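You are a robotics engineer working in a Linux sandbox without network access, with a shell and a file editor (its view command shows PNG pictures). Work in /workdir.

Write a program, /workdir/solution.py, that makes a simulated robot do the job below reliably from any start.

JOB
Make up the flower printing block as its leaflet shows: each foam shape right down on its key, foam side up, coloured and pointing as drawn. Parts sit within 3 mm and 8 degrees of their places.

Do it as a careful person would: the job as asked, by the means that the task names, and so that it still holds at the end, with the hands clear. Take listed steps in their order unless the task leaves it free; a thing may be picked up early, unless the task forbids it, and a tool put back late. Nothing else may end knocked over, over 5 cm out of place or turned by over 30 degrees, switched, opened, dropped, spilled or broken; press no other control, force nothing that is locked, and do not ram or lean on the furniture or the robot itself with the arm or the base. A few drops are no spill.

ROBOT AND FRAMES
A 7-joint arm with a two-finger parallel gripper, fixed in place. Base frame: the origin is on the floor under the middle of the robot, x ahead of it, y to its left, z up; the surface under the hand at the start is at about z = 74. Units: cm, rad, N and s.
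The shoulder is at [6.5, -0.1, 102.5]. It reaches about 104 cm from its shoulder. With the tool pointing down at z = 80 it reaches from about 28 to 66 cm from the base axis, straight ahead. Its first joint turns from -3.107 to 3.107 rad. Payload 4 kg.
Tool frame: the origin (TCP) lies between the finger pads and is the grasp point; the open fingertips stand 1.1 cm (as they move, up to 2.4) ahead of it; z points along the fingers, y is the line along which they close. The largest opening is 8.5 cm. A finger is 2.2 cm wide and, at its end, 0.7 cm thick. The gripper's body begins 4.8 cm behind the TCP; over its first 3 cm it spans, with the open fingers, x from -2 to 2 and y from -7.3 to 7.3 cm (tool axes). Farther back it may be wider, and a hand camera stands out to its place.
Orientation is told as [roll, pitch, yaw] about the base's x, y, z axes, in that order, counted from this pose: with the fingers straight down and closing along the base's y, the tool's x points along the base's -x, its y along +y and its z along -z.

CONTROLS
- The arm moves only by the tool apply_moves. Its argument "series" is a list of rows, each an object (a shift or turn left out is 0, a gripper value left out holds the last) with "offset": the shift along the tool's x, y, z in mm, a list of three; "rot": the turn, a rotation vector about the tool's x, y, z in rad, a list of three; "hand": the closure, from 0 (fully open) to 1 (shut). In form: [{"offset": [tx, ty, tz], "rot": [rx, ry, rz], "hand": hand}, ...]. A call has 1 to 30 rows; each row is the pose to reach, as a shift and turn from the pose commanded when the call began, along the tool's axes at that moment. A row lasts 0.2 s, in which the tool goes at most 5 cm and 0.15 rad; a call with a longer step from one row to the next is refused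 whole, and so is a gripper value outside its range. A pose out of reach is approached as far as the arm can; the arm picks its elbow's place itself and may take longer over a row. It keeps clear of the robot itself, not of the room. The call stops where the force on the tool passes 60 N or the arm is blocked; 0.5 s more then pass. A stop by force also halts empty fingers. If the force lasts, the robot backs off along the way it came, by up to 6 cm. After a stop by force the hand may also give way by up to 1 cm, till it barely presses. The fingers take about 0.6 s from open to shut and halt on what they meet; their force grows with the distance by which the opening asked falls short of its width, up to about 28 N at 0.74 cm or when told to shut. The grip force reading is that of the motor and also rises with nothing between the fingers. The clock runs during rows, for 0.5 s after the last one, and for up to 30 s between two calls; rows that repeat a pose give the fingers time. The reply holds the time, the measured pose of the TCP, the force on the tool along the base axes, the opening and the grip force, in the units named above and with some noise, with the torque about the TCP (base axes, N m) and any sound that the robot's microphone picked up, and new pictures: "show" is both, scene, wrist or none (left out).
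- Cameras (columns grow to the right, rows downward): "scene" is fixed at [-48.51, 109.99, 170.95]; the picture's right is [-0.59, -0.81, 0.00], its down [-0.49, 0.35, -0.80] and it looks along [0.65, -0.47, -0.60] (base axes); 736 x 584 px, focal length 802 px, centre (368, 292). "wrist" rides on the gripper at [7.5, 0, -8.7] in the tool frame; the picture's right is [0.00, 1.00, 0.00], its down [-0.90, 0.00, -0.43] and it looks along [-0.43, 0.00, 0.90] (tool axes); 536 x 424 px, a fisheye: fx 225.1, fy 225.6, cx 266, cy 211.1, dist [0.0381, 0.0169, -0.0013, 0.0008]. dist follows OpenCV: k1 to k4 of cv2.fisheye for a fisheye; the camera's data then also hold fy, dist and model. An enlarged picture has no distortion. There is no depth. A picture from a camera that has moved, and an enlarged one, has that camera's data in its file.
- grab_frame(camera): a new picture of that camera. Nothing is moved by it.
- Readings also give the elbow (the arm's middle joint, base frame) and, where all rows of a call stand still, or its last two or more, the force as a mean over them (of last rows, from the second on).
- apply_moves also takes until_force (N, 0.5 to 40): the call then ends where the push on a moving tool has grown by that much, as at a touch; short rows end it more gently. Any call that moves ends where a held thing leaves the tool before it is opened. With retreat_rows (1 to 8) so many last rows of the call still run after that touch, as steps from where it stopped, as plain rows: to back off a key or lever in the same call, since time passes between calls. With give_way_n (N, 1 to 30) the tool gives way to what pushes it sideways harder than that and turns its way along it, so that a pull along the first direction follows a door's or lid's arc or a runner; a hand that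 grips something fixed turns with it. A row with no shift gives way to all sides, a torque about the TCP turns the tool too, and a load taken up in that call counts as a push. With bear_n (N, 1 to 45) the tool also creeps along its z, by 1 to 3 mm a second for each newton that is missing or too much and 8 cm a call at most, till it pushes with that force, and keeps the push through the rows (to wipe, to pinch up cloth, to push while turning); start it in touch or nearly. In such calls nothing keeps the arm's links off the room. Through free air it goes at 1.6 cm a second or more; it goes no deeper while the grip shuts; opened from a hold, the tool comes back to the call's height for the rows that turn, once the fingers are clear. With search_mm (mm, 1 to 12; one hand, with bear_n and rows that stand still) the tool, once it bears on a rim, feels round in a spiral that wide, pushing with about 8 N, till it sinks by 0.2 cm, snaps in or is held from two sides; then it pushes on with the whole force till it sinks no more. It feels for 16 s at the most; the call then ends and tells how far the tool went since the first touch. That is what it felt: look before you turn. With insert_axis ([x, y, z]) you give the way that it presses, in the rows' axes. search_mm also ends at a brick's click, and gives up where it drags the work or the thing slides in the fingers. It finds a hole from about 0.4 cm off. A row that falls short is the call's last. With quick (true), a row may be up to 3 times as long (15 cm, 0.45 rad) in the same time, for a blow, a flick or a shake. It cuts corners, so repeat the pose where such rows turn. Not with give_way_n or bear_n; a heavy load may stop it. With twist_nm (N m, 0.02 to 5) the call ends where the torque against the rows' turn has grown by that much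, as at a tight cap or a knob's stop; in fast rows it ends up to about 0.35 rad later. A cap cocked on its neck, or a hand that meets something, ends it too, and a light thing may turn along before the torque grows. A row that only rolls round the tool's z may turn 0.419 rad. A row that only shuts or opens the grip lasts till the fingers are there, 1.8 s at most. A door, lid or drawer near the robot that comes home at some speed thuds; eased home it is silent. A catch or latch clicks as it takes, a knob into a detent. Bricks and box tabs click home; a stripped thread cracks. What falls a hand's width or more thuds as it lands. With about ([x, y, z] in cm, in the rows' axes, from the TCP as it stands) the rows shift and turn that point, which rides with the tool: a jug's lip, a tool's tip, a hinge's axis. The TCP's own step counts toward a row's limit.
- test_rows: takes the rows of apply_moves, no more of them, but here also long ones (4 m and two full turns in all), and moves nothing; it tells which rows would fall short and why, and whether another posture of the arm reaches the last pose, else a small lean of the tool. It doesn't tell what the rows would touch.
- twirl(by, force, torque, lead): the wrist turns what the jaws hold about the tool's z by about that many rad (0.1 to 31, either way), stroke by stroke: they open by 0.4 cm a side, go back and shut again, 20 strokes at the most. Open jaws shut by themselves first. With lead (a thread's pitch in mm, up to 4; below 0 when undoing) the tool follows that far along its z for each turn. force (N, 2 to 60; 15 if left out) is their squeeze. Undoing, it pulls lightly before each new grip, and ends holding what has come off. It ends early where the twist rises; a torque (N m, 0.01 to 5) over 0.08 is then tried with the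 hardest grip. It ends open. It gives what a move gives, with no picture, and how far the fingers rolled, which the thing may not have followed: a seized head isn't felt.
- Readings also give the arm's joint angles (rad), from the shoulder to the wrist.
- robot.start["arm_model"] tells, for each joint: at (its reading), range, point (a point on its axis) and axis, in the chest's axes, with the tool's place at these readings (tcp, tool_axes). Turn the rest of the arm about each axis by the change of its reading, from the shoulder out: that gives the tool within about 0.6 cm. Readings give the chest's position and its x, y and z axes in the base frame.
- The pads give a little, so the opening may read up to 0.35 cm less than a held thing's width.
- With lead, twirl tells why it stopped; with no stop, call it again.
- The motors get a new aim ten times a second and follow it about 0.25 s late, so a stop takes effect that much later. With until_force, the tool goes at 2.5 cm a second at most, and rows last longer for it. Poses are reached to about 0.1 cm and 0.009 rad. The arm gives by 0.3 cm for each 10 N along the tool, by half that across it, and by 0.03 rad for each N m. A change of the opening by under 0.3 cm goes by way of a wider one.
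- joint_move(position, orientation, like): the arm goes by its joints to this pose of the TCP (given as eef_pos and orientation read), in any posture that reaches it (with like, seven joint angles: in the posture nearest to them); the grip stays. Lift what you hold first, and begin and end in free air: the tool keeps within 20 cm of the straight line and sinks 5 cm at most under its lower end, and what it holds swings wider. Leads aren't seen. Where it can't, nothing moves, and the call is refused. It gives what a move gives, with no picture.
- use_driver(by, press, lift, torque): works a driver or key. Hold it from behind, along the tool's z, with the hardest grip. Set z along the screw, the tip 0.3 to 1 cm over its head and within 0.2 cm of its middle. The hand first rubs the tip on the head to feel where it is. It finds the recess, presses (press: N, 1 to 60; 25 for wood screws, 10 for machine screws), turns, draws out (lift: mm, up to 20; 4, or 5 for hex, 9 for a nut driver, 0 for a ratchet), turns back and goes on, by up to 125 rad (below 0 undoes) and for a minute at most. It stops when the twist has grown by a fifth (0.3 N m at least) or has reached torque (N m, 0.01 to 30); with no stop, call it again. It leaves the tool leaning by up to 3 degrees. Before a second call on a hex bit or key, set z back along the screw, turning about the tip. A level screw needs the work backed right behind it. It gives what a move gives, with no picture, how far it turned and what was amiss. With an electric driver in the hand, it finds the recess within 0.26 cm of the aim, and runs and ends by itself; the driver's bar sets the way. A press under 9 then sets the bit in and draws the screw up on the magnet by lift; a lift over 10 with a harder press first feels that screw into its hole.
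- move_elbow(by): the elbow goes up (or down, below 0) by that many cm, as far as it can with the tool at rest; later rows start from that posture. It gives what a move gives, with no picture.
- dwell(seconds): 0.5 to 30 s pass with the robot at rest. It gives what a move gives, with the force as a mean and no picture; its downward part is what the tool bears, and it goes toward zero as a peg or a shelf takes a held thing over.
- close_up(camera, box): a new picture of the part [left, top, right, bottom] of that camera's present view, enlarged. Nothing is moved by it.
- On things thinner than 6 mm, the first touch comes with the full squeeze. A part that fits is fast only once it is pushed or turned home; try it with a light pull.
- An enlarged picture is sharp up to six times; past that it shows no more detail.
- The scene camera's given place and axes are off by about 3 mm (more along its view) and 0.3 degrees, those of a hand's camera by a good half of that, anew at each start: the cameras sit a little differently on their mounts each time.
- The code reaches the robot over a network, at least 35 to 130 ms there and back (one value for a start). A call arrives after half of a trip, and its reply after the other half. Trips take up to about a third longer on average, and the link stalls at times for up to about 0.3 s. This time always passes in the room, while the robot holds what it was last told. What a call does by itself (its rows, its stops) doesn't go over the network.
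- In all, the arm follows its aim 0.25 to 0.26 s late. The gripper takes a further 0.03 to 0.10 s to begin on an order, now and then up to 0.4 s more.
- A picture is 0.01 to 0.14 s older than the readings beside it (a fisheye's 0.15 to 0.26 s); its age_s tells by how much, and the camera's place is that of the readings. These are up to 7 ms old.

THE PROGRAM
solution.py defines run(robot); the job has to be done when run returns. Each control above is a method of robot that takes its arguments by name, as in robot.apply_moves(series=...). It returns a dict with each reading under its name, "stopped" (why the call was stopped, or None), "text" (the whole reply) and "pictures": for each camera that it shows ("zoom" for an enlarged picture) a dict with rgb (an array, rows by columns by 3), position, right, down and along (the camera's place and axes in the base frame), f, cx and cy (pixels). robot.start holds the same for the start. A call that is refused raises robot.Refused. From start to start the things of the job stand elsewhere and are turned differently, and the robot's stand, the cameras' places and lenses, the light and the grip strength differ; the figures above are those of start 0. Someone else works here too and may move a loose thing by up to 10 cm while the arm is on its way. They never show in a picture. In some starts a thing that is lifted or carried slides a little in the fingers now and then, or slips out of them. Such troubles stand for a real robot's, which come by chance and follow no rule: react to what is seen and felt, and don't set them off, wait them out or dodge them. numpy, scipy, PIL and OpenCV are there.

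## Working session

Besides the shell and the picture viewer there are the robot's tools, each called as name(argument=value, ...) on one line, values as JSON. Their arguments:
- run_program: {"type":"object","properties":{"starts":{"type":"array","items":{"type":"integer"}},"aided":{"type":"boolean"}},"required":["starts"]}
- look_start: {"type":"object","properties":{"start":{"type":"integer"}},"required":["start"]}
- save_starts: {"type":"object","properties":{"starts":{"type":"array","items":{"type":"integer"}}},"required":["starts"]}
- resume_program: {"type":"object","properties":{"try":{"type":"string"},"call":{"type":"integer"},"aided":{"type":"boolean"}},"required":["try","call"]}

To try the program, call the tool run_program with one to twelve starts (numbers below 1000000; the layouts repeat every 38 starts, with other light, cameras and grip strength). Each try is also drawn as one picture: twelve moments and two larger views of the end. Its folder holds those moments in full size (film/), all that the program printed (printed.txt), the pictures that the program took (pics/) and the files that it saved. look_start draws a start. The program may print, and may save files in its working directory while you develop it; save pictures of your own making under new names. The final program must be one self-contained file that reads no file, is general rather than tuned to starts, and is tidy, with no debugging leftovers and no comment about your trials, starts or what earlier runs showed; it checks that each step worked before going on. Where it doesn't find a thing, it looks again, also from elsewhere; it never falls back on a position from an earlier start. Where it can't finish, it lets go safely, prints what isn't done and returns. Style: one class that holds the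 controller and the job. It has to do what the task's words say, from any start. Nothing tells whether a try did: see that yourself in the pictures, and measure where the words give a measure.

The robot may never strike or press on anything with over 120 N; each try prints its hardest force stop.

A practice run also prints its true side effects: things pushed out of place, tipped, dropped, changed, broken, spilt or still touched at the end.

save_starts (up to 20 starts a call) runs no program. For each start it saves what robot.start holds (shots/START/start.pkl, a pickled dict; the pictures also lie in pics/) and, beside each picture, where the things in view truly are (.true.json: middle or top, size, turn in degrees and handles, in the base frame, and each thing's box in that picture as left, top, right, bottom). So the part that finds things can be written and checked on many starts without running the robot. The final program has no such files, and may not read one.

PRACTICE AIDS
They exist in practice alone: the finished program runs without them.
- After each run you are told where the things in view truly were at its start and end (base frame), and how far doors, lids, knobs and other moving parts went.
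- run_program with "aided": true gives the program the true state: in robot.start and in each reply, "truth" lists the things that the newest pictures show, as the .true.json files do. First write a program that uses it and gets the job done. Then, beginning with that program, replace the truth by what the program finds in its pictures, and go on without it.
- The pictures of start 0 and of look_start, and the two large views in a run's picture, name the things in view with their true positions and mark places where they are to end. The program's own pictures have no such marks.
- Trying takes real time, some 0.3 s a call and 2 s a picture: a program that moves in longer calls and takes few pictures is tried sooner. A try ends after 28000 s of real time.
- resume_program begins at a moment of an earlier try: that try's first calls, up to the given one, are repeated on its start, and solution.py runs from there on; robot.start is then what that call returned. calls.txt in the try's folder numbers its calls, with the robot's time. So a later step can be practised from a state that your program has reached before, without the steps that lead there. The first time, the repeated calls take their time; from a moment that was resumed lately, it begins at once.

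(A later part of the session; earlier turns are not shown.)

```bash
cd /workdir && sed -n 1,480p core.py
```

```text
"""Makes up the flower printing block as its leaflet shows. Units: cm, rad, N."""
from contextlib import suppress
from types import SimpleNamespace

import cv2
import numpy as np
from numpy.linalg import inv, norm
from scipy.ndimage import map_coordinates
from scipy.optimize import least_squares
from scipy.spatial.transform import Rotation

UP = np.array([0.0, 0.0, 1.0])
TOOL_DOWN = np.diag([-1.0, 1.0, -1.0])

# The robot.
FULL_OPENING = 8.55
TIP_AHEAD = ([0.0, 1.0, 1.7, 2.6, 3.4, 4.3, 5.1, 6.8, 8.6],      # opening
             [2.40, 2.42, 2.42, 2.39, 2.32, 2.22, 2.09, 1.67, 1.09])  # fingertips ahead of the TCP
SQUEEZE = 0.6
RELEASE = 0.35
SPIN_LIMIT = 3.05
ATTEMPTS = 10

# Views of the block by which the hand camera is checked: the share of the wrist's travel, the slant,
# the place looked at along the block, the radius shown, and the camera's height and offset.
CALIBRATION_VIEWS = [
    (1.0, 0.2, 0, 16.5, 27, (0, 0, 0)), (1.0, 0.1, 0, 16.5, 24, (0, -9, 0)),
    (0.7, 0.3, -6, 14.0, 15, (0, 0, 0)), (0.5, 0.1, 0, 16.5, 24, (6, 5, 0)),
    (0.1, 0.3, 6, 14.0, 15, (0, 0, 0)), (0.0, 0.15, 0, 16.5, 33, (0, 0, 0)),
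    (0.0, 0.1, 0, 16.5, 24, (-6, -7, 0)), (-0.5, 0.3, -6, 14.0, 15, (0, 0, 0)),
    (-0.5, 0.1, 0, 16.5, 24, (0, 9, 0)), (-0.8, 0.1, 0, 16.5, 24, (5, -6, 0)),
    (-1.0, 0.3, 6, 14.0, 15, (0, 0, 0)),
]

# The kit, in the block's frame: x to the right and y up the picture, z = 0 on the block's face.
BLOCK_HALF = np.array([9.0, 13.0])
BLOCK_RIM_Z = -0.15
BOARD_HALF = np.array([30.0, 16.0])
BOARD_Z = -1.6
BOARD_TINT = np.array([1.0, 1.0, 1.05])
TABLE_Z = -2.5
STOP_Z = -0.9
KEY_HALF = np.array([0.7, 0.3])
KEY_HEIGHT = 0.6
SEATED_GAP = 0.25
TABLE_HEIGHT = 74.0
MAP_HALF = np.array([70.0, 60.0])
MAP_CELL = 0.1
CARRY_Z = 5.5

# A shape's frame: the origin in its middle, x along its length, z out of the foam.
HALF_THICK = 0.65
FOAM_FROM = 0.25

# The leaflet, step by step: the shape, its key's place, and the shape's heading in degrees.
LEAFLET = [
    [("centre", 0.0, 4.8, 0),
     ("purple petal", 2.7, 9.477, 60), ("purple petal", -5.4, 4.8, 180),
     ("purple petal", 2.7, 0.123, 300), ("pink petal", 5.4, 4.8, 0),
     ("pink petal", -2.7, 9.477, 120), ("pink petal", -2.7, 0.123, 240)],
    [("pot", 0.0, -10.3, 0), ("leaf", 4.6, -5.2, 30), ("leaf", -4.6, -5.2, 150),
     ("stem", 0.0, -4.8, 90)],
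    [("raindrop", -7.0, 9.9, 270), ("raindrop", 7.0, 9.9, 270)],
]


def turn(vector):
    return Rotation.from_rotvec(vector).as_matrix()


def turn_of(rotation):
    return Rotation.from_matrix(rotation).as_rotvec()


def turn_onto(a, b):
    """The shortest rotation that takes direction a to direction b."""
    axis = np.cross(a, b)
    return turn(axis / max(norm(axis), 1e-12) * np.arctan2(norm(axis), np.dot(a, b)))


def pose(rotation, position):
    matrix = np.eye(4)
    matrix[:3, :3], matrix[:3, 3] = rotation, position
    return matrix


def level_pose(position, yaw=0.0):
    return pose(turn(yaw * UP), position)


def shifted(matrix, shift):
    return pose(matrix[:3, :3], matrix[:3, 3] + shift)


def transform(matrix, points):
    return np.asarray(points, float) @ matrix[:3, :3].T + matrix[:3, 3]


def unit(vector):
    return np.asarray(vector, float) / max(norm(vector), 1e-12)


def wrap(angle):
    return (angle + np.pi) % (2 * np.pi) - np.pi


def yaw_of(matrix):
    return np.arctan2(matrix[1, 0] - matrix[0, 1], matrix[0, 0] + matrix[1, 1])


def tilt_of(matrix):
    return np.arccos(np.clip(matrix[2, 2], -1, 1))


def at_height(outline, z):
    return np.c_[outline, np.full(len(outline), z)]


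def rectangle(half):
    return np.array([[1, 1], [-1, 1], [-1, -1], [1, -1]]) * np.asarray(half, float)


def arc(degrees, radius):
    angles = np.radians(degrees)
    return radius * np.c_[np.cos(angles), np.sin(angles)]


def disc(radius):
    return np.vstack([arc(np.arange(0, 360, 10), each) for each in np.arange(radius, 0, -0.5)])


def teardrop(length, radius):
    round_end = arc(np.arange(-110, 111, 20), radius) + [length / 2 - radius, 0]
    return np.vstack([round_end, [[-length / 2, 0.19], [-length / 2, -0.19]]])


def lens(length, width):
    x, y = arc(np.arange(0, 360, 22.5), 1.0).T
    return np.c_[x * length / 2, np.sign(y) * np.abs(y) ** 1.35 * width / 2]


def foam_shape(outline, pocket_x, symmetry, hues, saturation):
    """A shape of the kit. Its outline runs anticlockwise; `symmetry` turns of it look alike.

    `hues` are the foam's lowest, usual and highest hue, `saturation` its lowest."""
    sides = np.roll(outline, -1, axis=0) - outline
    lengths = norm(sides, axis=1)
    return SimpleNamespace(
        outline=outline, lengths=lengths, normals=sides[:, ::-1] * [1, -1] / lengths[:, None],
        corners=np.vstack([at_height(outline, -HALF_THICK), at_height(outline, HALF_THICK)]),
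        area=cv2.contourArea(outline.astype(np.float32)), pocket=np.array([pocket_x, 0, 0]),
        symmetry=symmetry, hues=hues, saturation=saturation)


POT_OUTLINE = np.array([[2.7, 1.7], [-2.7, 1.7], [-1.9, -1.7], [1.9, -1.7]])
SHAPES = {
    "centre": foam_shape(arc(np.arange(0, 360, 18), 1.7), 0.0, 20, (38, 47, 62), 0.62),
    "purple petal": foam_shape(teardrop(4.4, 1.3), 0.6, 1, (242, 266, 302), 0.33),
    "pink petal": foam_shape(teardrop(4.4, 1.3), 0.6, 1, (314, 336, 358), 0.4),
    "pot": foam_shape(POT_OUTLINE, 0.0, 1, (8, 18, 25), 0.64),
    "leaf": foam_shape(lens(4.8, 2.3), 0.0, 2, (72, 108, 150), 0.36),
    "stem": foam_shape(rectangle([2.8, 0.7]), 0.0, 2, (80, 138, 178), 0.28),
    "raindrop": foam_shape(teardrop(3.6, 1.1), 0.5, 1, (195, 215, 232), 0.45),
}


class FlowerBlockJob:
    """Arm control, picture reading and the job. A step that fails raises RuntimeError."""

    def __init__(self, robot):
        self.robot = robot
        self.troubles = (RuntimeError, ValueError, cv2.error, robot.Refused)
        self.read(robot.start)
        self.aim = self.tool
        model = robot.start["arm_model"]
        joints = np.array(model["point"])
        self.shoulder = np.array(robot.start["chest position"]) + [*joints[0, :2], joints[1, 2]]
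        self.upper_arm = norm(joints[3] - joints[1])
        self.forearm = norm(joints[5] - joints[3])
        self.hand_length = norm(model["tcp"] - joints[5])
        self.cameras = robot.start["pictures"]
        self.mounts = [inv(self.tool) @ self.camera_pose(self.cameras["wrist"])]
        self.mount_error = np.eye(4)
        self.colour_gains = np.ones(3, np.float32)
        self.block = None
        self.face_height = TABLE_HEIGHT - TABLE_Z
        self.held = None
        self.sightings = []
        self.steps = [[SimpleNamespace(kind=kind, key=level_pose([x, y, 0], np.radians(heading)), done=False)
                       for kind, x, y, heading in step] for step in LEAFLET]
        self.places = sum(self.steps, [])

    # ------------------------------------------------------------------ the arm

    def read(self, reply):
        rotation = Rotation.from_euler("xyz", reply["orientation"]).as_matrix() @ TOOL_DOWN
        self.tool = pose(rotation, reply["eef_pos"])
        self.joints = np.array(reply["joint angles"])
        self.opening = reply["grip_width"]
        self.force = np.array(reply["force"])
        return reply["stopped"]

    def to_polar(self, tool):
        """A pose as radius, azimuth, height, spin (about the last joint's angle) and lean."""
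        x, y, z = tool[:3, 3] - self.shoulder
        azimuth = np.arctan2(y, x)
        lean = turn_onto(UP, -tool[:3, 2])
        spin = wrap(yaw_of(lean.T @ tool[:3, :3] @ TOOL_DOWN) - azimuth + np.pi)
        return np.r_[np.hypot(x, y), azimuth, z, spin, turn_of(lean)]

    def from_polar(self, polar):
        radius, azimuth, z, spin = polar[:4]
        position = self.shoulder + [radius * np.cos(azimuth), radius * np.sin(azimuth), z]
        return pose(turn(polar[4:]) @ turn((spin + azimuth - np.pi) * UP) @ TOOL_DOWN, position)

    def spin(self):
        return self.joints[6] + wrap(self.to_polar(self.tool)[3] - self.joints[6])

    def in_reach(self, tool, spare=0.25):
        """Whether the arm can take this pose, with this much of the last joint's travel to spare."""
        to_wrist = tool[:3, 3] - self.hand_length * tool[:3, 2] - self.shoulder
        span = norm(to_wrist)
        if not 25.5 < span < self.upper_arm + self.forearm - 1.6:
            return False
        along = to_wrist / span
        ahead = (span ** 2 + self.upper_arm ** 2 - self.forearm ** 2) / (2 * span)
        elbow = ahead * along + np.sqrt(self.upper_arm ** 2 - ahead ** 2) * unit(UP - along[2] * along)
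        x, y, z = unit(to_wrist - elbow) @ tool[:3, :3]
        spin = self.to_polar(tool)[3]
        last_joint = spin + wrap(np.arctan2(y, x) - spin)
        bend = np.arccos(np.clip(z, -1, 1))
        return 0.45 < bend < 1.95 and max(abs(spin), abs(last_joint)) < SPIN_LIMIT - spare

    def route(self, goals, step=4.5):
        """Poses, one a row, through the goals; the wrist never turns past its joint's end."""
        here = self.to_polar(self.aim)
        here[3] = self.spin() + wrap(here[3] - self.spin())
        poses = []
        for goal in goals:
            there = self.to_polar(goal)
            if abs(wrap(there[3] - here[3])) < 0.1:
                there[3] = here[3] + wrap(there[3] - here[3])
            way = there - here
            length = norm([way[0], way[1] * max(here[0], there[0]), way[2]])
            angle = abs(way[1] + way[3]) + norm(way[4:])
            count = int(max(length / step, angle / 0.13)) + 1
            poses += [self.from_polar(here + way * (i + 1) / count) for i in range(count)]
            here = there
        return poses

    def rows(self, poses, opening=None):
        hand = {} if opening is None else {"hand": float(np.clip(1 - opening / FULL_OPENING, 0, 1))}
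        steps = [inv(self.aim) @ each for each in poses]
        return [{"offset": (10 * step[:3, 3]).tolist(), "rot": turn_of(step[:3, :3]).tolist(), **hand}
                for step in steps]

    def can_go(self, *goals):
        poses = self.route(goals)
        poses = poses[::-(len(poses) // 30 + 1)][::-1]
        try:
            return "fall short" not in self.robot.test_rows(series=self.rows(poses))["text"]
        except self.robot.Refused:
            return False

    def command(self, poses, opening=None, **options):
        """One call of rows. Keeps track of the commanded pose, from which the next rows count."""
        stopped = self.read(self.robot.apply_moves(series=self.rows(poses, opening), **options))
        lag = inv(poses[-1]) @ self.tool
        share = 1.0 if stopped or "bear_n" in options or norm(lag[:3, 3]) > 0.6 else 0.25
        self.aim = poses[-1] @ pose(turn(share * turn_of(lag[:3, :3])), share * lag[:3, 3])
        if stopped and "left the tool" in stopped:
            raise RuntimeError("the shape slipped out of the fingers")
        return stopped

    def move(self, *goals, opening=None, step=4.5, roughly=False):
        """Go through the goals in free air and come to rest on the last; `roughly`, as near as may be."""
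        poses = self.route(goals, step)
        poses.append(poses[-1])
        for first in range(0, len(poses), 30):
            part = poses[first:first + 30]
            stopped = self.command(part, opening)
            if stopped:
                raise RuntimeError(stopped)
            if norm(self.tool[:3, 3] - part[-1][:3, 3]) > 1.0:
                if roughly:
                    return
                raise RuntimeError("the arm fell short of its goal")

    def feel(self, *goals, force, step):
        """Go slowly through the goals unless the hand meets something; tell whether it did."""
        poses = self.route(goals, step)
        return any(self.command(poses[first:first + 30], until_force=force)
                   for first in range(0, len(poses), 30))

    def set_opening(self, opening):
        self.command([self.aim], opening)

    def raised(self, tool):
        """This pose, lifted so that the hand and its load pass over everything on the block."""
        height = self.block[2, 3] + CARRY_Z + 2.0 * tilt_of(-tool)
        return shifted(tool, max(0.0, height - tool[2, 3]) * UP)

    def rise_to(self, height):
        self.move(shifted(self.aim, max(0.0, height - self.aim[2, 3]) * UP), roughly=True)

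    def way_to(self, goal):
        return [self.raised(self.aim), self.raised(goal), goal]

    def travel(self, goal, opening=None, roughly=False):
        if self.joints[5] < 0 or abs(self.joints[2]) > 1.5:
            self.unwind()
        self.move(*self.way_to(goal), opening=opening, roughly=roughly)

    def tool_at(self, joints):
        model = self.robot.start["arm_model"]
        tool = pose(np.transpose(model["tool_axes"]), model["tcp"])
        for axis, point, angle in list(zip(model["axis"], model["point"], joints - model["at"]))[::-1]:
            rotation = turn(angle * unit(axis))
            tool = pose(rotation, point - rotation @ point) @ tool
        return shifted(tool, self.robot.start["chest position"])

    def unwind(self):
        """Bring the arm back to its usual posture, in short joint moves that keep the hand high."""
        self.rise_to(self.face_height + 16)
        usual = np.array([self.to_polar(self.tool)[1], 0.3, 0, 1.45, 0, 1.38, 0])
        shares = np.linspace(0, 1, 9)[1:, None]
        for lift in (0.0, 0.3, 0.6):
            path = self.joints + shares * (usual - self.joints) - lift * np.sin(np.pi * shares) * np.eye(7)[1]
            tools = [self.tool_at(joints) for joints in path]
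            hand = self.hand_points(self.opening)
            if min(transform(tool, hand)[:, 2].min() for tool in tools) > self.face_height + CARRY_Z:
                break
        else:
            raise RuntimeError("the arm has no free way back to its usual posture")
        for joints, tool in zip(path, tools):
            angles = Rotation.from_matrix(tool[:3, :3] @ TOOL_DOWN).as_euler("xyz")
            self.read(self.robot.joint_move(position=tool[:3, 3].tolist(), orientation=angles.tolist(),
                                            like=joints.tolist()))
            self.aim = self.tool

    @staticmethod
    def tip(opening):
        return np.interp(opening, *TIP_AHEAD)

    def hand_points(self, opening):
        """Points on the outside of the fingers, the gripper and its camera, in the tool frame."""
        tip, inner = self.tip(opening), opening / 2
        side = [(x, inner + y, tip - back) for x in np.linspace(-1.1, 1.1, 7)
                for y in (0.0, 0.38, 0.76) for back in (0.0, 0.6)]
        side += [(x, inner + y, tip - back) for x in (-0.7, 0.0, 0.7)
                 for y, back in ((1.1, 0.8), (1.45, 1.3), (1.6, 2.5))]
        side += [(x, inner + y, tip - back) for x in (-1.4, 1.4) for y, back in ((1.9, 3.8), (0, 3.8))]
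        side += [(x, y, z) for x in (-2.0, 2.0) for y, z in ((inner + 3.0, -4.8), (6.8, -7.8))]
        side += [(x, 2.5, z) for x in (5.5, 10.0) for z in (-6.5, -11.0)]
        side += [(x, y, z) for x, y in ((-4.7, 0), (-3.4, 3.4), (0, 4.7), (9.0, 4.7)) for z in (-14, -30)]
        side = np.array(side)
        return np.vstack([side, side * [1, -1, 1]])

    # ------------------------------------------------------------------ pictures

    @staticmethod
    def camera_pose(picture):
        axes = np.array([picture["right"], picture["down"], picture["along"]]).T
        return pose(Rotation.from_matrix(axes).as_matrix(), picture["position"])

    def mount(self):
        """The hand camera's given pose in the tool frame."""
        mounts = np.array(self.mounts)
        return pose(Rotation.from_matrix(mounts[:, :3, :3]).mean().as_matrix(), mounts[:, :3, 3].mean(0))

    def as_view(self, picture, camera):
        view = SimpleNamespace(
            rgb=picture["rgb"].astype(np.float32) * (self.colour_gains if camera == "wrist" else 1),
            f=picture["f"], centre=np.array([picture["cx"], picture["cy"]]), given=self.camera_pose(picture))
        view.hsv = cv2.cvtColor(cv2.GaussianBlur(view.rgb / 255, (0, 0), 1.0), cv2.COLOR_RGB2HSV)
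        view.hidden = (view.hsv[..., 2] < 0.018).astype(np.uint8)
        view.pose = view.given
        if camera == "wrist":
            self.mounts.append(inv(self.tool) @ view.given)
            view.pose = view.given @ self.mount_error
            view.tool = view.given @ inv(self.mount())
            self.hide_fingers(view)
        return view

    def hide_fingers(self, view):
        """Mark where the fingers show: they cover things, and their pads mirror the foam's colour."""
        tip, inner = self.tip(self.opening), self.opening / 2 - 0.1
        for side in (1, -1):
            box = [(x, side * y, z) for x in (-1.25, 1.25) for y in (inner, inner + 1.8)
                   for z in (tip + 0.1, tip - 7.0)]
            cv2.fillConvexPoly(view.hidden, self.hull(view, transform(view.tool, box)), 1)

    def zoom(self, point, radius, camera="wrist"):
        """An enlarged picture of a ball of this radius round the point."""
        lens_data = self.cameras[camera]
        place = self.tool @ self.mount() if camera == "wrist" else self.camera_pose(lens_data)
        ray = transform(inv(place), point)
        angle = np.arctan2(norm(ray[:2]), ray[2])
        if "dist" in lens_data:
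            spread = angle * np.polyval([*lens_data["dist"][::-1], 1.0], angle ** 2)
        else:
            spread = np.tan(angle)
        middle = lens_data["f"] * spread * unit(ray[:2]) + [lens_data["cx"], lens_data["cy"]]
        half = lens_data["f"] * np.arctan(radius / norm(ray)) * 1.05
        size = lens_data["rgb"].shape[1::-1]
        low, high = np.clip(middle - half, 0, size), np.clip(middle + half, 0, size)
        if min(high - low) < 16:
            raise RuntimeError("the place is out of the camera's view")
        reply = self.robot.close_up(camera=camera, box=np.r_[low, high].astype(int).tolist())
        return self.as_view(reply["pictures"]["zoom"], camera)

    @staticmethod
    def project(view, points):
        seen = (np.asarray(points) - view.pose[:3, 3]) @ view.pose[:3, :3]
        return seen[..., :2] / np.maximum(seen[..., 2:], 0.5) * view.f + view.centre

    def hull(self, view, points):
        """The outline in the picture of a convex body with these corners."""
        return cv2.convexHull(np.clip(self.project(view, points), -5000, 5000).astype(np.int32))

    @staticmethod
    def rays(view, pixels):
        return at_height((np.atleast_2d(pixels) - view.centre) / view.f, 1.0) @ view.pose[:3, :3].T

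    def on_plane(self, view, pixels, z):
        rays = self.rays(view, pixels)
        return view.pose[:3, 3] + rays * (z - view.pose[2, 3]) / np.minimum(rays[:, 2:], -1e-3)

    def look(self, point, radius, height, aside=(0, 0, 0), spin=None, slant=0.1, opening=None):
        """Bring the hand camera over the point, or as near as the arm gets, and take a picture.

        `slant` is how far towards the fingers the camera sees the point."""
        mount = self.mount()
        now = self.spin() if spin is None else spin
        radial = unit((point - self.shoulder) * [1, 1, 0])
        options = []
        for out in (0, -4, 4, -8, 8, -13, 13, -19, -26):
            eye = point + aside + height * UP + (out * radial)
            for each in np.clip(now + np.array([0, -0.5, 0.5, -1, 1, -1.6, 1.6, -2.4, 2.4]), -2.6, 2.6):
                upright = turn((each + np.arctan2(radial[1], radial[0]) - np.pi) * UP) @ TOOL_DOWN
                place = eye + np.tan(slant) * height * upright[:, 0]
                sight = upright @ [-np.sin(slant), 0, np.cos(slant)]
                rotation = turn_onto(sight, unit(point - place)) @ upright
                tool = pose(rotation, place - rotation @ mount[:3, 3])
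                if self.in_reach(tool) and tool[2, 3] > self.block[2, 3] + CARRY_Z - 1:
                    options.append((0.2 * abs(out) + 0.6 * abs(each - now), len(options), tool))
        if not options:
            raise RuntimeError("the camera can't be brought to that place")
        self.travel(min(options)[2], opening, roughly=True)
        return self.zoom(point, radius)

    # ------------------------------------------------------------------ the block

    def match_block(self, view):
        """The block's rough pose within the arm's reach, and its score: a wooden rectangle across a
        grey board. Where grey ends and wood begins depends on the camera, so several limits are tried."""
        cell, face = 0.5, self.face_height
        line = np.arange(-110, 110, cell)
        grid = np.stack(np.meshgrid(line, line), -1)
        within_reach = abs(norm(grid - self.shoulder[:2], axis=2) - 50) < 22
        red, _, blue = cv2.split(cv2.GaussianBlur(view.rgb, (0, 0), 1.0))
        warmth = (red - blue) / (red + blue + 4)
        maps = [self.project(view, np.dstack([grid, np.full(grid.shape[:2], z)])).clip(-9, 9999)
                for z in (face, face + BOARD_Z)]
        u, v = np.meshgrid(*[np.arange(-38, 38.1, cell)] * 2)
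        best = (-np.inf, None)
        for limit in (0.03, 0.14, 0.25):
            wood = np.clip((warmth - limit) / 0.08, -1, 1) * (1 - view.hidden)
            upper, lower = (cv2.remap(wood, each.astype(np.float32), None, cv2.INTER_LINEAR) for each in maps)
            for yaw in np.radians(np.arange(0, 180, 2.5)):
                x, y = abs(u * np.cos(yaw) + v * np.sin(yaw)), abs(v * np.cos(yaw) - u * np.sin(yaw))
                block = (x < BLOCK_HALF[0]) & (y < BLOCK_HALF[1])
                board = (x < BOARD_HALF[0]) & (y < BOARD_HALF[1])
                grey = board & ((x > BLOCK_HALF[0] + 1) | (y > BLOCK_HALF[1] + 1))
                table = ~board & (x < BOARD_HALF[0]) & (y < BOARD_HALF[1] + 4)
                score = within_reach * (
                    cv2.filter2D(upper, -1, 0.4 * block / block.sum())
                    + cv2.filter2D(lower, -1, 0.15 * table / table.sum() - 0.45 * grey / grey.sum()))
                if score.max() > best[0]:
                    best = (score.max(), level_pose([*grid.reshape(-1, 2)[score.argmax()], face], yaw))
```

```bash
cd /workdir && sed -n 481,950p core.py
```

```text
        return best

    def balance_colours(self, view):
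        """Take the hand camera's colour cast out, by the grey of the board."""
        spots = [(side * x, y, BOARD_Z) for side in (1, -1) for x in range(13, 27) for y in range(-13, 14)]
        pixels = self.project(view, transform(self.block, spots)).T[::-1]
        shown = map_coordinates(view.hidden, pixels, order=0, cval=1) == 0
        if shown.sum() > 50:
            grey = np.median(view.rgb[tuple(pixels[:, shown].astype(int))], axis=0)
            self.colour_gains *= BOARD_TINT * grey[1] / grey

    def rim_points(self, view, search):
        """Pixels on the block's rim, within `search` cm of where it is expected, side by side."""
        red = cv2.GaussianBlur(view.rgb[..., 0], (0, 0), 0.8)
        eye = transform(inv(self.block), view.pose[:3, 3])
        found = []
        for axis, sign in ((0, 1), (0, -1), (1, 1), (1, -1)):
            if sign * eye[axis] > BLOCK_HALF[axis]:
                continue
            rim = np.full((40, 3), BLOCK_RIM_Z)
            rim[:, axis] = sign * BLOCK_HALF[axis]
            rim[:, 1 - axis] = np.linspace(-0.95, 0.95, 40) * BLOCK_HALF[1 - axis]
            outward = np.arange(-search, search, 0.02)
            across = rim[:, None] + outward[:, None] * sign * np.eye(3)[axis]
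            pixels = self.project(view, transform(self.block, across))
            profile = map_coordinates(red, pixels.T[::-1], order=3, cval=np.nan).T
            covered = map_coordinates(view.hidden, pixels.T[::-1], order=0).any(0)
            fall = profile[:, :-4] - profile[:, 4:]
            good = ~covered & (np.nan_to_num(fall.max(1) / (profile.max(1) + 1)) > 0.08)
            if good.sum() >= 8:
                found.append((axis, sign, pixels[good, fall[good].argmax(1) + 2]))
        return found

    def fit_block(self, views, with_camera):
        """Fit the block's pose, and if asked the hand camera's mounting, to the block's rim.

        Returns the block's pose and whether the rim was seen to agree with it."""
        before = self.block

        def apply(values):
            self.block = before @ level_pose(values[:3], values[3])
            if with_camera:
                self.mount_error = pose(turn(values[7:]), values[4:7])
                for view in views:
                    view.pose = view.given @ self.mount_error

        def misfit(values):
            apply(values)
            z = self.block[2, 3] + BLOCK_RIM_Z
            return np.concatenate([
                sign * transform(inv(self.block), self.on_plane(view, pixels, z))[:, axis] - BLOCK_HALF[axis]
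                for view, axis, sign, pixels in rims] + [values * weights])

        weights = np.array([0, 0, 0.02, 0, 0.1, 0.1, 0.1, 5, 5, 5] if with_camera else [0, 0, 0.3, 0])
        values, agrees = np.zeros(len(weights)), False
        for search in (1.2, 0.5, 0.25):
            rims = [(view, *side) for view in views for side in self.rim_points(view, search)]
            if len({side[1:3] for side in rims}) < 3:
                agrees = False
                break
            result = least_squares(misfit, values, loss="cauchy", f_scale=search / 6)
            values, agrees = result.x, np.mean(abs(result.fun) < 0.1) > 0.8
            apply(values)
        fitted, self.block = self.block, before
        return shifted(fitted, (not with_camera) * (self.face_height - fitted[2, 3]) * UP), agrees

    def layout_score(self, view, block):
        """How many keys, or the shapes on them, show where this pose of the block has them."""
        count = 0
        for place in self.places:
            key = block @ place.key
            if place.done:
                pixel = self.project(view, transform(key, [0, 0, 2 * HALF_THICK]))
                count += map_coordinates(self.foam_mask(view, place.kind), pixel[::-1, None], order=0)[0]
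            else:
                spots = transform(key, np.vstack([[0, 0, 0.4], at_height(rectangle([1.3, 1.1]), 0)]))
                light = map_coordinates(view.hsv[..., 2], self.project(view, spots).T[::-1], order=1)
                count += light[0] < 0.8 * np.median(light[1:])
        return count

    def look_at_block(self):
        return self.look(self.block[:3, 3], 16.5, 31.0)

    def block_guesses(self):
        """Where the block may be: as the fixed camera has it, then as the hand's sees it from on high."""
        scene = self.as_view(self.robot.grab_frame(camera="scene")["pictures"]["scene"], "scene")
        guesses = [self.match_block(scene)]
        if guesses[0][0] > 0.65:
            yield guesses[0][1]
        x, y, _ = self.on_plane(scene, scene.centre, TABLE_HEIGHT)[0] - self.shoulder
        for azimuth in np.arctan2(y, x) + np.array([-0.35, 0.0, 0.35]):
            self.rise_to(self.shoulder[2])
            self.move(self.from_polar(np.r_[40, azimuth, 8, np.clip(self.spin(), -2.6, 2.6), 0, 0, 0]))
            guesses.append(self.match_block(self.zoom(np.r_[self.tool[:2, 3], TABLE_HEIGHT], 45)))
        yield max(guesses, key=lambda each: each[0])[1]

    def find_block(self):
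        """Find the block from afar, then from above, and tell its top from its bottom."""
        known = self.block
        for guess in self.block_guesses():
            self.block = guess
            wide = self.look(guess[:3, 3], 30, 36)
            self.block = self.match_block(wide)[1]
            if norm((self.block - guess)[:3, 3]) > 12:
                self.block = guess
            view = self.look_at_block()
            self.block, agrees = self.fit_block([view], with_camera=False)
            headings = [self.block, self.block @ level_pose([0, 0, 0], np.pi)]
            scores = [self.layout_score(view, each) for each in headings]
            if agrees and max(scores) >= 9:
                self.block = headings[int(np.argmax(scores))]
                self.balance_colours(wide)
                return
        self.block = self.block if known is None else known
        raise RuntimeError("the printing block was not found")

    def calibrate(self):
        """Learn how the hand camera truly sits, from views of the block with the hand turned and leaning."""
        first = np.copysign(2.3, self.spin())
        views = [self.look(transform(self.block, [0, y, 0]), radius, height, spin=share * first,
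                           slant=slant, aside=self.block[:3, :3] @ aside)
                 for share, slant, y, radius, height, aside in CALIBRATION_VIEWS]
        block, agrees = self.fit_block(views, with_camera=True)
        if not agrees:
            self.mount_error = np.eye(4)
            raise RuntimeError("the hand camera could not be checked against the block")
        self.block, self.face_height = block, block[2, 3]

    def recheck_block(self):
        """Look at the block again, and follow it if it has shifted."""
        view = self.look_at_block()
        block, agrees = self.fit_block([view], with_camera=False)
        if not agrees or self.layout_score(view, block) < 7:
            self.find_block()
            return
        change = inv(self.block) @ block
        share = 1.0 if norm(change[:2, 3]) > 0.08 or abs(yaw_of(change)) > 0.006 else 0.4
        self.block = self.block @ level_pose(share * change[:3, 3] * [1, 1, 0], share * yaw_of(change))

    def seat_of(self, place):
        """The pose of a shape that sits right down on this key."""
        return self.block @ place.key @ level_pose(HALF_THICK * UP - SHAPES[place.kind].pocket)

    # ------------------------------------------------------------------ heights

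    @staticmethod
    def cells(local_points):
        limit = 2 * MAP_HALF / MAP_CELL - 1
        return np.clip((local_points[..., :2] + MAP_HALF) / MAP_CELL, 0, limit).astype(np.int32)

    def height_map(self):
        """Heights over the block's face of the table, the board, the block and what is on its keys."""
        heights = np.full((2 * MAP_HALF[::-1] / MAP_CELL).astype(int), TABLE_Z, np.float32)
        solids = [(rectangle(BOARD_HALF), BOARD_Z), (rectangle([10.3, 7.3]), STOP_Z),
                  (rectangle([5.3, 14.3]), STOP_Z), (rectangle(BLOCK_HALF), 0.0)]
        for place in self.places:
            shape = SHAPES[place.kind]
            outline = shape.outline - shape.pocket[:2] if place.done else rectangle(KEY_HALF)
            solids.append((transform(place.key, at_height(outline, 0)),
                           2 * HALF_THICK if place.done else KEY_HEIGHT))
        for outline, z in solids:
            cv2.fillConvexPoly(heights, self.cells(outline), z)
        return heights

    def over_ground(self, heights, points):
        local = transform(inv(self.block), points)
        cells = self.cells(local)
        return local[..., 2] - heights[cells[..., 1], cells[..., 0]]

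    def obstacle_map(self, piece):
        """The height map, a little widened, with the other coloured things seen beside this piece."""
        heights = self.height_map()
        view = piece.view
        coloured = np.any([self.foam_mask(view, kind) for kind in SHAPES], axis=0).astype(np.uint8)
        own = self.hull(view, transform(piece.pose, SHAPES[piece.kind].corners))
        cv2.fillConvexPoly(coloured, own, 0)
        cv2.polylines(coloured, [own], True, 0, 13)
        coloured = cv2.morphologyEx(coloured, cv2.MORPH_OPEN, np.ones((7, 7), np.uint8))
        top = max(piece.pose[2, 3] + HALF_THICK, self.block[2, 3] + BOARD_Z + 2 * HALF_THICK)
        others = self.on_plane(view, np.argwhere(coloured)[:, ::-1], top)
        cells = self.cells(transform(inv(self.block), others))
        np.maximum.at(heights, (cells[:, 1], cells[:, 0]), top - self.block[2, 3])
        return cv2.dilate(heights, cv2.getStructuringElement(cv2.MORPH_ELLIPSE, (5, 5)))

    # ------------------------------------------------------------------ seeing the shapes

    @staticmethod
    def foam_mask(view, kind):
        shape = SHAPES[kind]
        hue, saturation, _ = cv2.split(view.hsv)
        coloured = (shape.hues[0] < hue) & (hue < shape.hues[2]) & (saturation > shape.saturation)
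        return (coloured & (view.hidden == 0)).astype(np.uint8)

    @staticmethod
    def border(patch, hidden):
        """Points on a patch's border in mixed order, and whether none of it is hidden or cut off."""
        unseen = cv2.copyMakeBorder(hidden[1:-1, 1:-1], 1, 1, 1, 1, cv2.BORDER_CONSTANT, value=1)
        unseen = cv2.dilate(unseen, np.ones((7, 7), np.uint8))
        points = np.vstack([np.argwhere(np.diff(patch, axis=1)) + [0, 0.5],
                            np.argwhere(np.diff(patch, axis=0)) + [0.5, 0]])
        clear = unseen[tuple(points.astype(int).T)] == 0
        return np.random.default_rng(0).permutation(points[clear, ::-1]), clear.all()

    def blobs(self, view, kind, z):
        """Patches of this shape's colour and of a possible size, taken to lie at height z."""
        shape, mask = SHAPES[kind], self.foam_mask(view, kind)
        found = []
        for contour in cv2.findContours(mask, cv2.RETR_EXTERNAL, cv2.CHAIN_APPROX_NONE)[0]:
            if len(contour) < 16:
                continue
            outline = self.on_plane(view, contour[:, 0], z)[:, :2].astype(np.float32)
            area, length = cv2.contourArea(outline), max(cv2.minAreaRect(outline)[1])
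            if not (0.25 < area < 2.0 * shape.area and 1.0 < length < 8.5):
                continue
            patch = cv2.drawContours(np.zeros_like(mask), [contour], 0, 1, cv2.FILLED)
            border, whole = self.border(patch, view.hidden)
            off_hue = abs(np.median(view.hsv[..., 0][patch > 0]) - shape.hues[1])
            if len(border) > 15 and off_hue < 20:
                pixel = np.argwhere(patch).mean(0)[::-1]
                found.append(SimpleNamespace(
                    view=view, mask=patch, contour=border, whole=whole, pixel=pixel, outline=outline,
                    position=self.on_plane(view, pixel, z)[0], area=area, off_hue=off_hue))
        return found

    @staticmethod
    def foam_edges(shape, eye):
        """The edges that bound the visible foam, for an eye given in the shape's frame."""
        facing = ((eye[:2] - shape.outline) * shape.normals).sum(1) > 0
        top, foot = at_height(shape.outline, HALF_THICK), at_height(shape.outline, FOAM_FROM)
        rim, upright = facing != (eye[2] > HALF_THICK), facing != np.roll(facing, 1)
        return (np.vstack([top[rim], foot[facing], foot[upright]]),
                np.vstack([np.roll(top, -1, 0)[rim], np.roll(foot, -1, 0)[facing], top[upright]]))

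    def contour_misfit(self, shape, guess, view, pixels):
        """Each contour pixel's distance in cm from the foam's outline, and its slope against the pose."""
        starts, ends = (transform(guess, each) for each in
                        self.foam_edges(shape, transform(inv(guess), view.pose[:3, 3])))
        if not len(starts):
            return np.ones(len(pixels)), np.zeros((len(pixels), 6))
        first = self.project(view, starts)
        along = self.project(view, ends) - first
        apart = pixels[:, None] - first
        share = np.clip((apart * along).sum(-1) / ((along ** 2).sum(-1) + 1e-9), 0, 1)
        apart = apart - share[..., None] * along
        each, nearest = np.arange(len(pixels)), (apart ** 2).sum(-1).argmin(1)
        apart = apart[each, nearest] + 1e-9
        points = starts[nearest] + share[each, nearest, None] * (ends - starts)[nearest]
        seen = (points - view.pose[:3, 3]) @ view.pose[:3, :3]
        distance = norm(apart, axis=1)
        way = apart / distance[:, None]
        slope = np.c_[way, -(way * seen[:, :2]).sum(1) / seen[:, 2]] @ view.pose[:3, :3].T
        return distance * seen[:, 2] / view.f, np.c_[slope, np.cross(points - guess[:3, 3], slope)]

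    def fit_shape(self, kind, start, blobs, slack, samples=300, scales=(0.3, 0.15, 0.06, 0.03)):
        """Fit a shape's pose to its patches. `slack` is how far it is expected to be from `start`:
        along and about the base's x, y and z."""
        guess, stiffness = start.copy(), 1 / np.square(slack)
        contours = [blob.contour[:samples] for blob in blobs]
        for scale in np.repeat(scales, 4):
            drift = np.r_[guess[:3, 3] - start[:3, 3], turn_of(guess[:3, :3] @ start[:3, :3].T)]
            matrix, vector = np.diag(stiffness), -stiffness * drift
            for blob, pixels in zip(blobs, contours):
                distance, slope = self.contour_misfit(SHAPES[kind], guess, blob.view, pixels)
                weight = 12 / len(pixels) / (scale ** 2 + distance ** 2) / (1 + (distance / scale / 4) ** 2)
                matrix += slope.T * weight @ slope
                vector += slope.T * weight @ distance
            step = np.linalg.solve(matrix, vector)
            step /= max(1.0, norm(step[3:]) / 0.35)
            guess = pose(turn(step[3:]) @ guess[:3, :3], guess[:3, 3] + step[:3])
        return guess

    def overlap(self, kind, guess, blobs):
        """How well the foam of a shape in this pose covers its patches: 1 is perfectly."""
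        shape, both, either = SHAPES[kind], 0.0, 0.0
        top, foot = at_height(shape.outline, HALF_THICK), at_height(shape.outline, FOAM_FROM)
        sides = np.stack([top, foot, np.roll(foot, -1, 0), np.roll(top, -1, 0)], 1)
        for blob in blobs:
            view = blob.view
            eye = transform(inv(guess), view.pose[:3, 3])
            faces = list(sides[((eye[:2] - shape.outline) * shape.normals).sum(1) > 0])
            drawn = np.zeros_like(blob.mask)
            for face in faces + [top] * int(eye[2] > HALF_THICK):
                corners = np.clip(self.project(view, transform(guess, face)), -5000, 5000)
                cv2.fillConvexPoly(drawn, np.round(16 * corners).astype(np.int32), 1, shift=4)
            drawn[view.hidden > 0] = 0
            pixel_area = (norm(eye) / view.f) ** 2
            both += np.count_nonzero(drawn & blob.mask) * pixel_area
            either += np.count_nonzero(drawn | blob.mask) * pixel_area
        return both / max(either, 1e-9)

    def solve_pose(self, kind, blobs, any_side):
        """The best pose for these patches: foam up, or with `any_side` lying in any way."""
        shape = SHAPES[kind]
        middle = blobs[0].position
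        if len(blobs) > 1:
            rays = [unit(self.rays(blob.view, blob.pixel)[0]) for blob in blobs]
            across = [np.eye(3) - np.outer(ray, ray) for ray in rays]
            middle = np.linalg.solve(
                sum(across) + 0.002 * np.eye(3),
                sum(a @ blob.view.pose[:3, 3] for a, blob in zip(across, blobs)) + 0.002 * middle)
        lies = [np.eye(3)]
        if any_side:
            normals = shape.normals[np.argsort(-shape.lengths, kind="stable")[:4]]
            lies += [turn_onto(np.r_[normal, 0], -UP) for normal in normals] + [turn([np.pi, 0, 0])]
        foam_middle = np.r_[shape.outline.mean(0) / 2, 0.5]
        slack = [3, 3, 0.7, 0.7, 0.7, 2]

        def ranked(starts):
            fits = [self.fit_shape(kind, each, blobs, slack, 60, (0.3, 0.1)) for each in starts]
            return sorted(fits, key=lambda each: -self.overlap(kind, each, blobs))

        rotations = [turn(yaw * UP) @ lie for lie in lies for yaw in np.radians(np.arange(0, 360, 30))]
        best = ranked([pose(each, middle - each @ foam_middle) for each in rotations])[:3]
        leans = at_height(arc(np.arange(0, 360, 60), 0.45), 0)
        best = ranked(best + [pose(turn(lean) @ best[0][:3, :3], best[0][:3, 3]) for lean in leans])[:3]
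        best = [self.fit_shape(kind, each, blobs, slack, scales=(0.1, 0.04)) for each in best]
        return max(best, key=lambda each: self.overlap(kind, each, blobs))

    def settle(self, piece):
        """If the piece lies flat on the table or the board, refit it at exactly that height."""
        levels = self.block[2, 3] + HALF_THICK + np.array([TABLE_Z, BOARD_Z, 0.0])
        level = levels[np.argmin(abs(levels - piece.pose[2, 3]))]
        start = level_pose([*piece.pose[:2, 3], level], yaw_of(piece.pose))
        starts = [start @ level_pose([0, 0, 0], np.radians(a)) for a in (-6, 0, 6)]
        fits = [self.fit_shape(piece.kind, each, piece.blobs, [2, 2, 1e-3, 1e-4, 1e-4, 1],
                               scales=(0.1, 0.03, 0.015)) for each in starts]
        misfits = [self.mean_misfit(piece.kind, each, piece.blobs) for each in fits]
        fits_as_well = min(misfits) < self.mean_misfit(piece.kind, piece.pose, piece.blobs) + 0.015
        at_level = len(piece.blobs) > 2 and abs(piece.pose[2, 3] - level) < 0.25
        piece.flat = tilt_of(piece.pose) < (0.2 if fits_as_well else 0.05 if at_level else 0.0)
        if piece.flat:
            piece.pose = fits[int(np.argmin(misfits))]
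        piece.match = self.overlap(piece.kind, piece.pose, piece.blobs)

    def mean_misfit(self, kind, guess, blobs):
        misfits = [self.contour_misfit(SHAPES[kind], guess, blob.view, blob.contour)[0] for blob in blobs]
        return np.mean([np.minimum(each, 0.2).mean() for each in misfits])

    def is_placed(self, kind, position):
        return any(norm((self.seat_of(place)[:3, 3] - position)[:2]) < 1.6
                   for place in self.places if place.done and place.kind == kind)

    def loose_blob(self, view, kind, position, within):
        """The patch nearest to this position that is not a shape already on its key."""
        near = [(norm(blob.position - position) + 2 * max(0, 1 - 3 * blob.area / SHAPES[kind].area), i, blob)
                for i, blob in enumerate(self.blobs(view, kind, position[2]))
                if norm(blob.position - position) < within and not self.is_placed(kind, blob.position)]
        return min(near)[2] if near else None

    def inspect(self, kind, position):
        """Look closely at a sighting. Returns the piece with its pose, or None if it isn't there."""
        for _ in range(2):
            view = self.look(position, 6.5, 20.0, opening=6.0)
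            blob = self.loose_blob(view, kind, position, 8.0)
            if blob is None:
                break
            off_middle, position = norm(blob.position - position), blob.position
            if blob.whole and off_middle < 3.0:
                break
        piece = SimpleNamespace(kind=kind, view=view, blobs=[], flat=False)
        # Of a piece that lies foam down, only a band shows, and only from the sides.
        asides = at_height(arc([0, 90, 180, 270], 12.0), 0)
        if blob and blob.area > 0.8:
            piece.blobs = [blob]
            piece.pose = self.solve_pose(kind, piece.blobs, any_side=False)
            self.settle(piece)
            asides = np.outer([8.0, -8.0], [*np.linalg.eigh(np.cov(blob.outline.T))[1][:, 0], 0])
        if not (piece.flat and piece.match > 0.93):
            for count, aside in enumerate(asides):
                blob = self.loose_blob(self.look(position, 5.5, 19.0, aside=aside), kind, position, 3.5)
                piece.blobs += [blob] if blob else []
                if count and not piece.blobs:
                    return None
            piece.pose = self.solve_pose(kind, piece.blobs, any_side=True)
            self.settle(piece)
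        gap = self.over_ground(self.height_map(), transform(piece.pose, SHAPES[kind].corners)).min()
        return piece if self.is_credible(piece) and -1.2 < gap < 1.5 else None

    @staticmethod
    def is_credible(piece):
        return piece.match > (0.75 if tilt_of(piece.pose) < 2.0 else 0.62)

    def note_sightings(self, view):
        """Remember the loose shapes that this picture may show."""
        z = self.block[2, 3] + BOARD_Z + 1.0
        for kind, shape in SHAPES.items():
            for blob in self.blobs(view, kind, z):
                x, y, _ = transform(inv(self.block), blob.position)
                if abs(x) < BLOCK_HALF[0] and abs(y) < BLOCK_HALF[1]:
                    blob.position = self.on_plane(view, blob.pixel, self.block[2, 3] + 2 * HALF_THICK)[0]
                if abs(x) > 46 or not -26 < y < 33 or self.is_placed(kind, blob.position):
                    continue
                solidity = blob.area / cv2.contourArea(cv2.convexHull(blob.outline))
                doubt = (0.5 * abs(np.log(blob.area / shape.area / 1.1)) + 4 * (1 - solidity)
                         + (blob.off_hue / 14) ** 2 + (not blob.whole)
                         + 0.15 * max(0, abs(x) - BOARD_HALF[0] - 2))
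                self.add_sighting(kind, blob.position, doubt)

    def add_sighting(self, kind, position, doubt):
        same = [each for each in self.sightings if each.kind == kind and norm(each.position - position) < 3]
        if all(doubt <= each.doubt for each in same):
            self.sightings = [each for each in self.sightings if not any(each is other for other in same)]
            self.sightings.append(SimpleNamespace(kind=kind, position=position, doubt=doubt))

    def survey(self, round_number=0):
        """Look over the whole work area; later rounds look from other sides."""
        self.sightings = []
        aside = np.r_[arc([round_number * 125], 12.0 * bool(round_number))[0], 0]
        for x, y in ((-25, -9), (-25, 14), (0, 17), (25, 14), (25, -9), (0, -9)):
            point = transform(self.block, [x, y, BOARD_Z])
            with suppress(*self.troubles):
                self.note_sightings(self.look(point, 21.0, 32.0, aside=aside, opening=FULL_OPENING))

    def find(self, kind):
        """A loose piece of this kind, closely seen."""
        for round_number in range(4):
            if round_number:
                self.survey(round_number - 1)
            for _ in range(5):
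                likely = [each for each in self.sightings
                          if each.kind == kind and each.doubt < 2 + 2 * round_number]
                if not likely:
                    break
                here = self.tool[:3, 3]
                sighting = min(likely, key=lambda each: each.doubt + 0.004 * norm(each.position - here))
                self.sightings = [each for each in self.sightings if each is not sighting]
                piece = self.inspect(kind, sighting.position)
                if piece:
                    return piece
                if sighting.doubt < 1:
                    self.note_sightings(self.look(sighting.position, 18.0, 30.0))
        return None

    # ------------------------------------------------------------------ planning grasps

    @staticmethod
    def grips(shape, up):
        """The ways to pinch a shape, in its frame: the closing axis, the width and the points touched.

        One that stands on edge, as `up` tells, can also be pinched by its top, across its thickness."""
        narrowest = np.ptp(shape.outline[:, 1])
        levels = np.linspace(-HALF_THICK, HALF_THICK, 14)
        found = []
        for normal in [*shape.normals, np.array([1.0, 0.0])]:
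            if any(abs(normal @ grip.axis[:2]) > 0.999 for grip in found):
                continue
            tangent = np.array([-normal[1], normal[0]])
            depth, run = shape.outline @ normal, shape.outline @ tangent
            spans = [run[depth > depth.max() - 0.01], run[depth < depth.min() + 0.01]]
            low, high = max(span.min() for span in spans), min(span.max() for span in spans)
            width = np.ptp(depth)
            skew = max(0, low - high) / width
            if skew > 0.25:
                continue
            middle = (low + high) / 2
            touched = [np.array([[*(side * normal + np.clip(middle, span.min(), span.max()) * tangent), z]
                                 for z in levels]) for side, span in zip((depth.max(), depth.min()), spans)]
            firm = high - low > 0.2 and width < narrowest + 0.05
            found.append(SimpleNamespace(
                axis=np.r_[normal, 0], width=width, touched=touched, firm=firm,
                cost=0.0 if firm else 0.4 + 0.4 * (high - low < 0.2) + 6 * skew))
        if abs(up[2]) < 0.6:
            rise = shape.outline @ unit(up[:2])
            top = shape.outline[rise > rise.max() - 0.1].mean(0)
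            band = top - np.outer(np.linspace(0, 0.7, 14), unit(up[:2]))
            found.append(SimpleNamespace(axis=UP, width=2 * HALF_THICK, firm=False, cost=0.0,
                                         touched=[at_height(band, HALF_THICK), at_height(band, -HALF_THICK)]))
        return found

    @staticmethod
```

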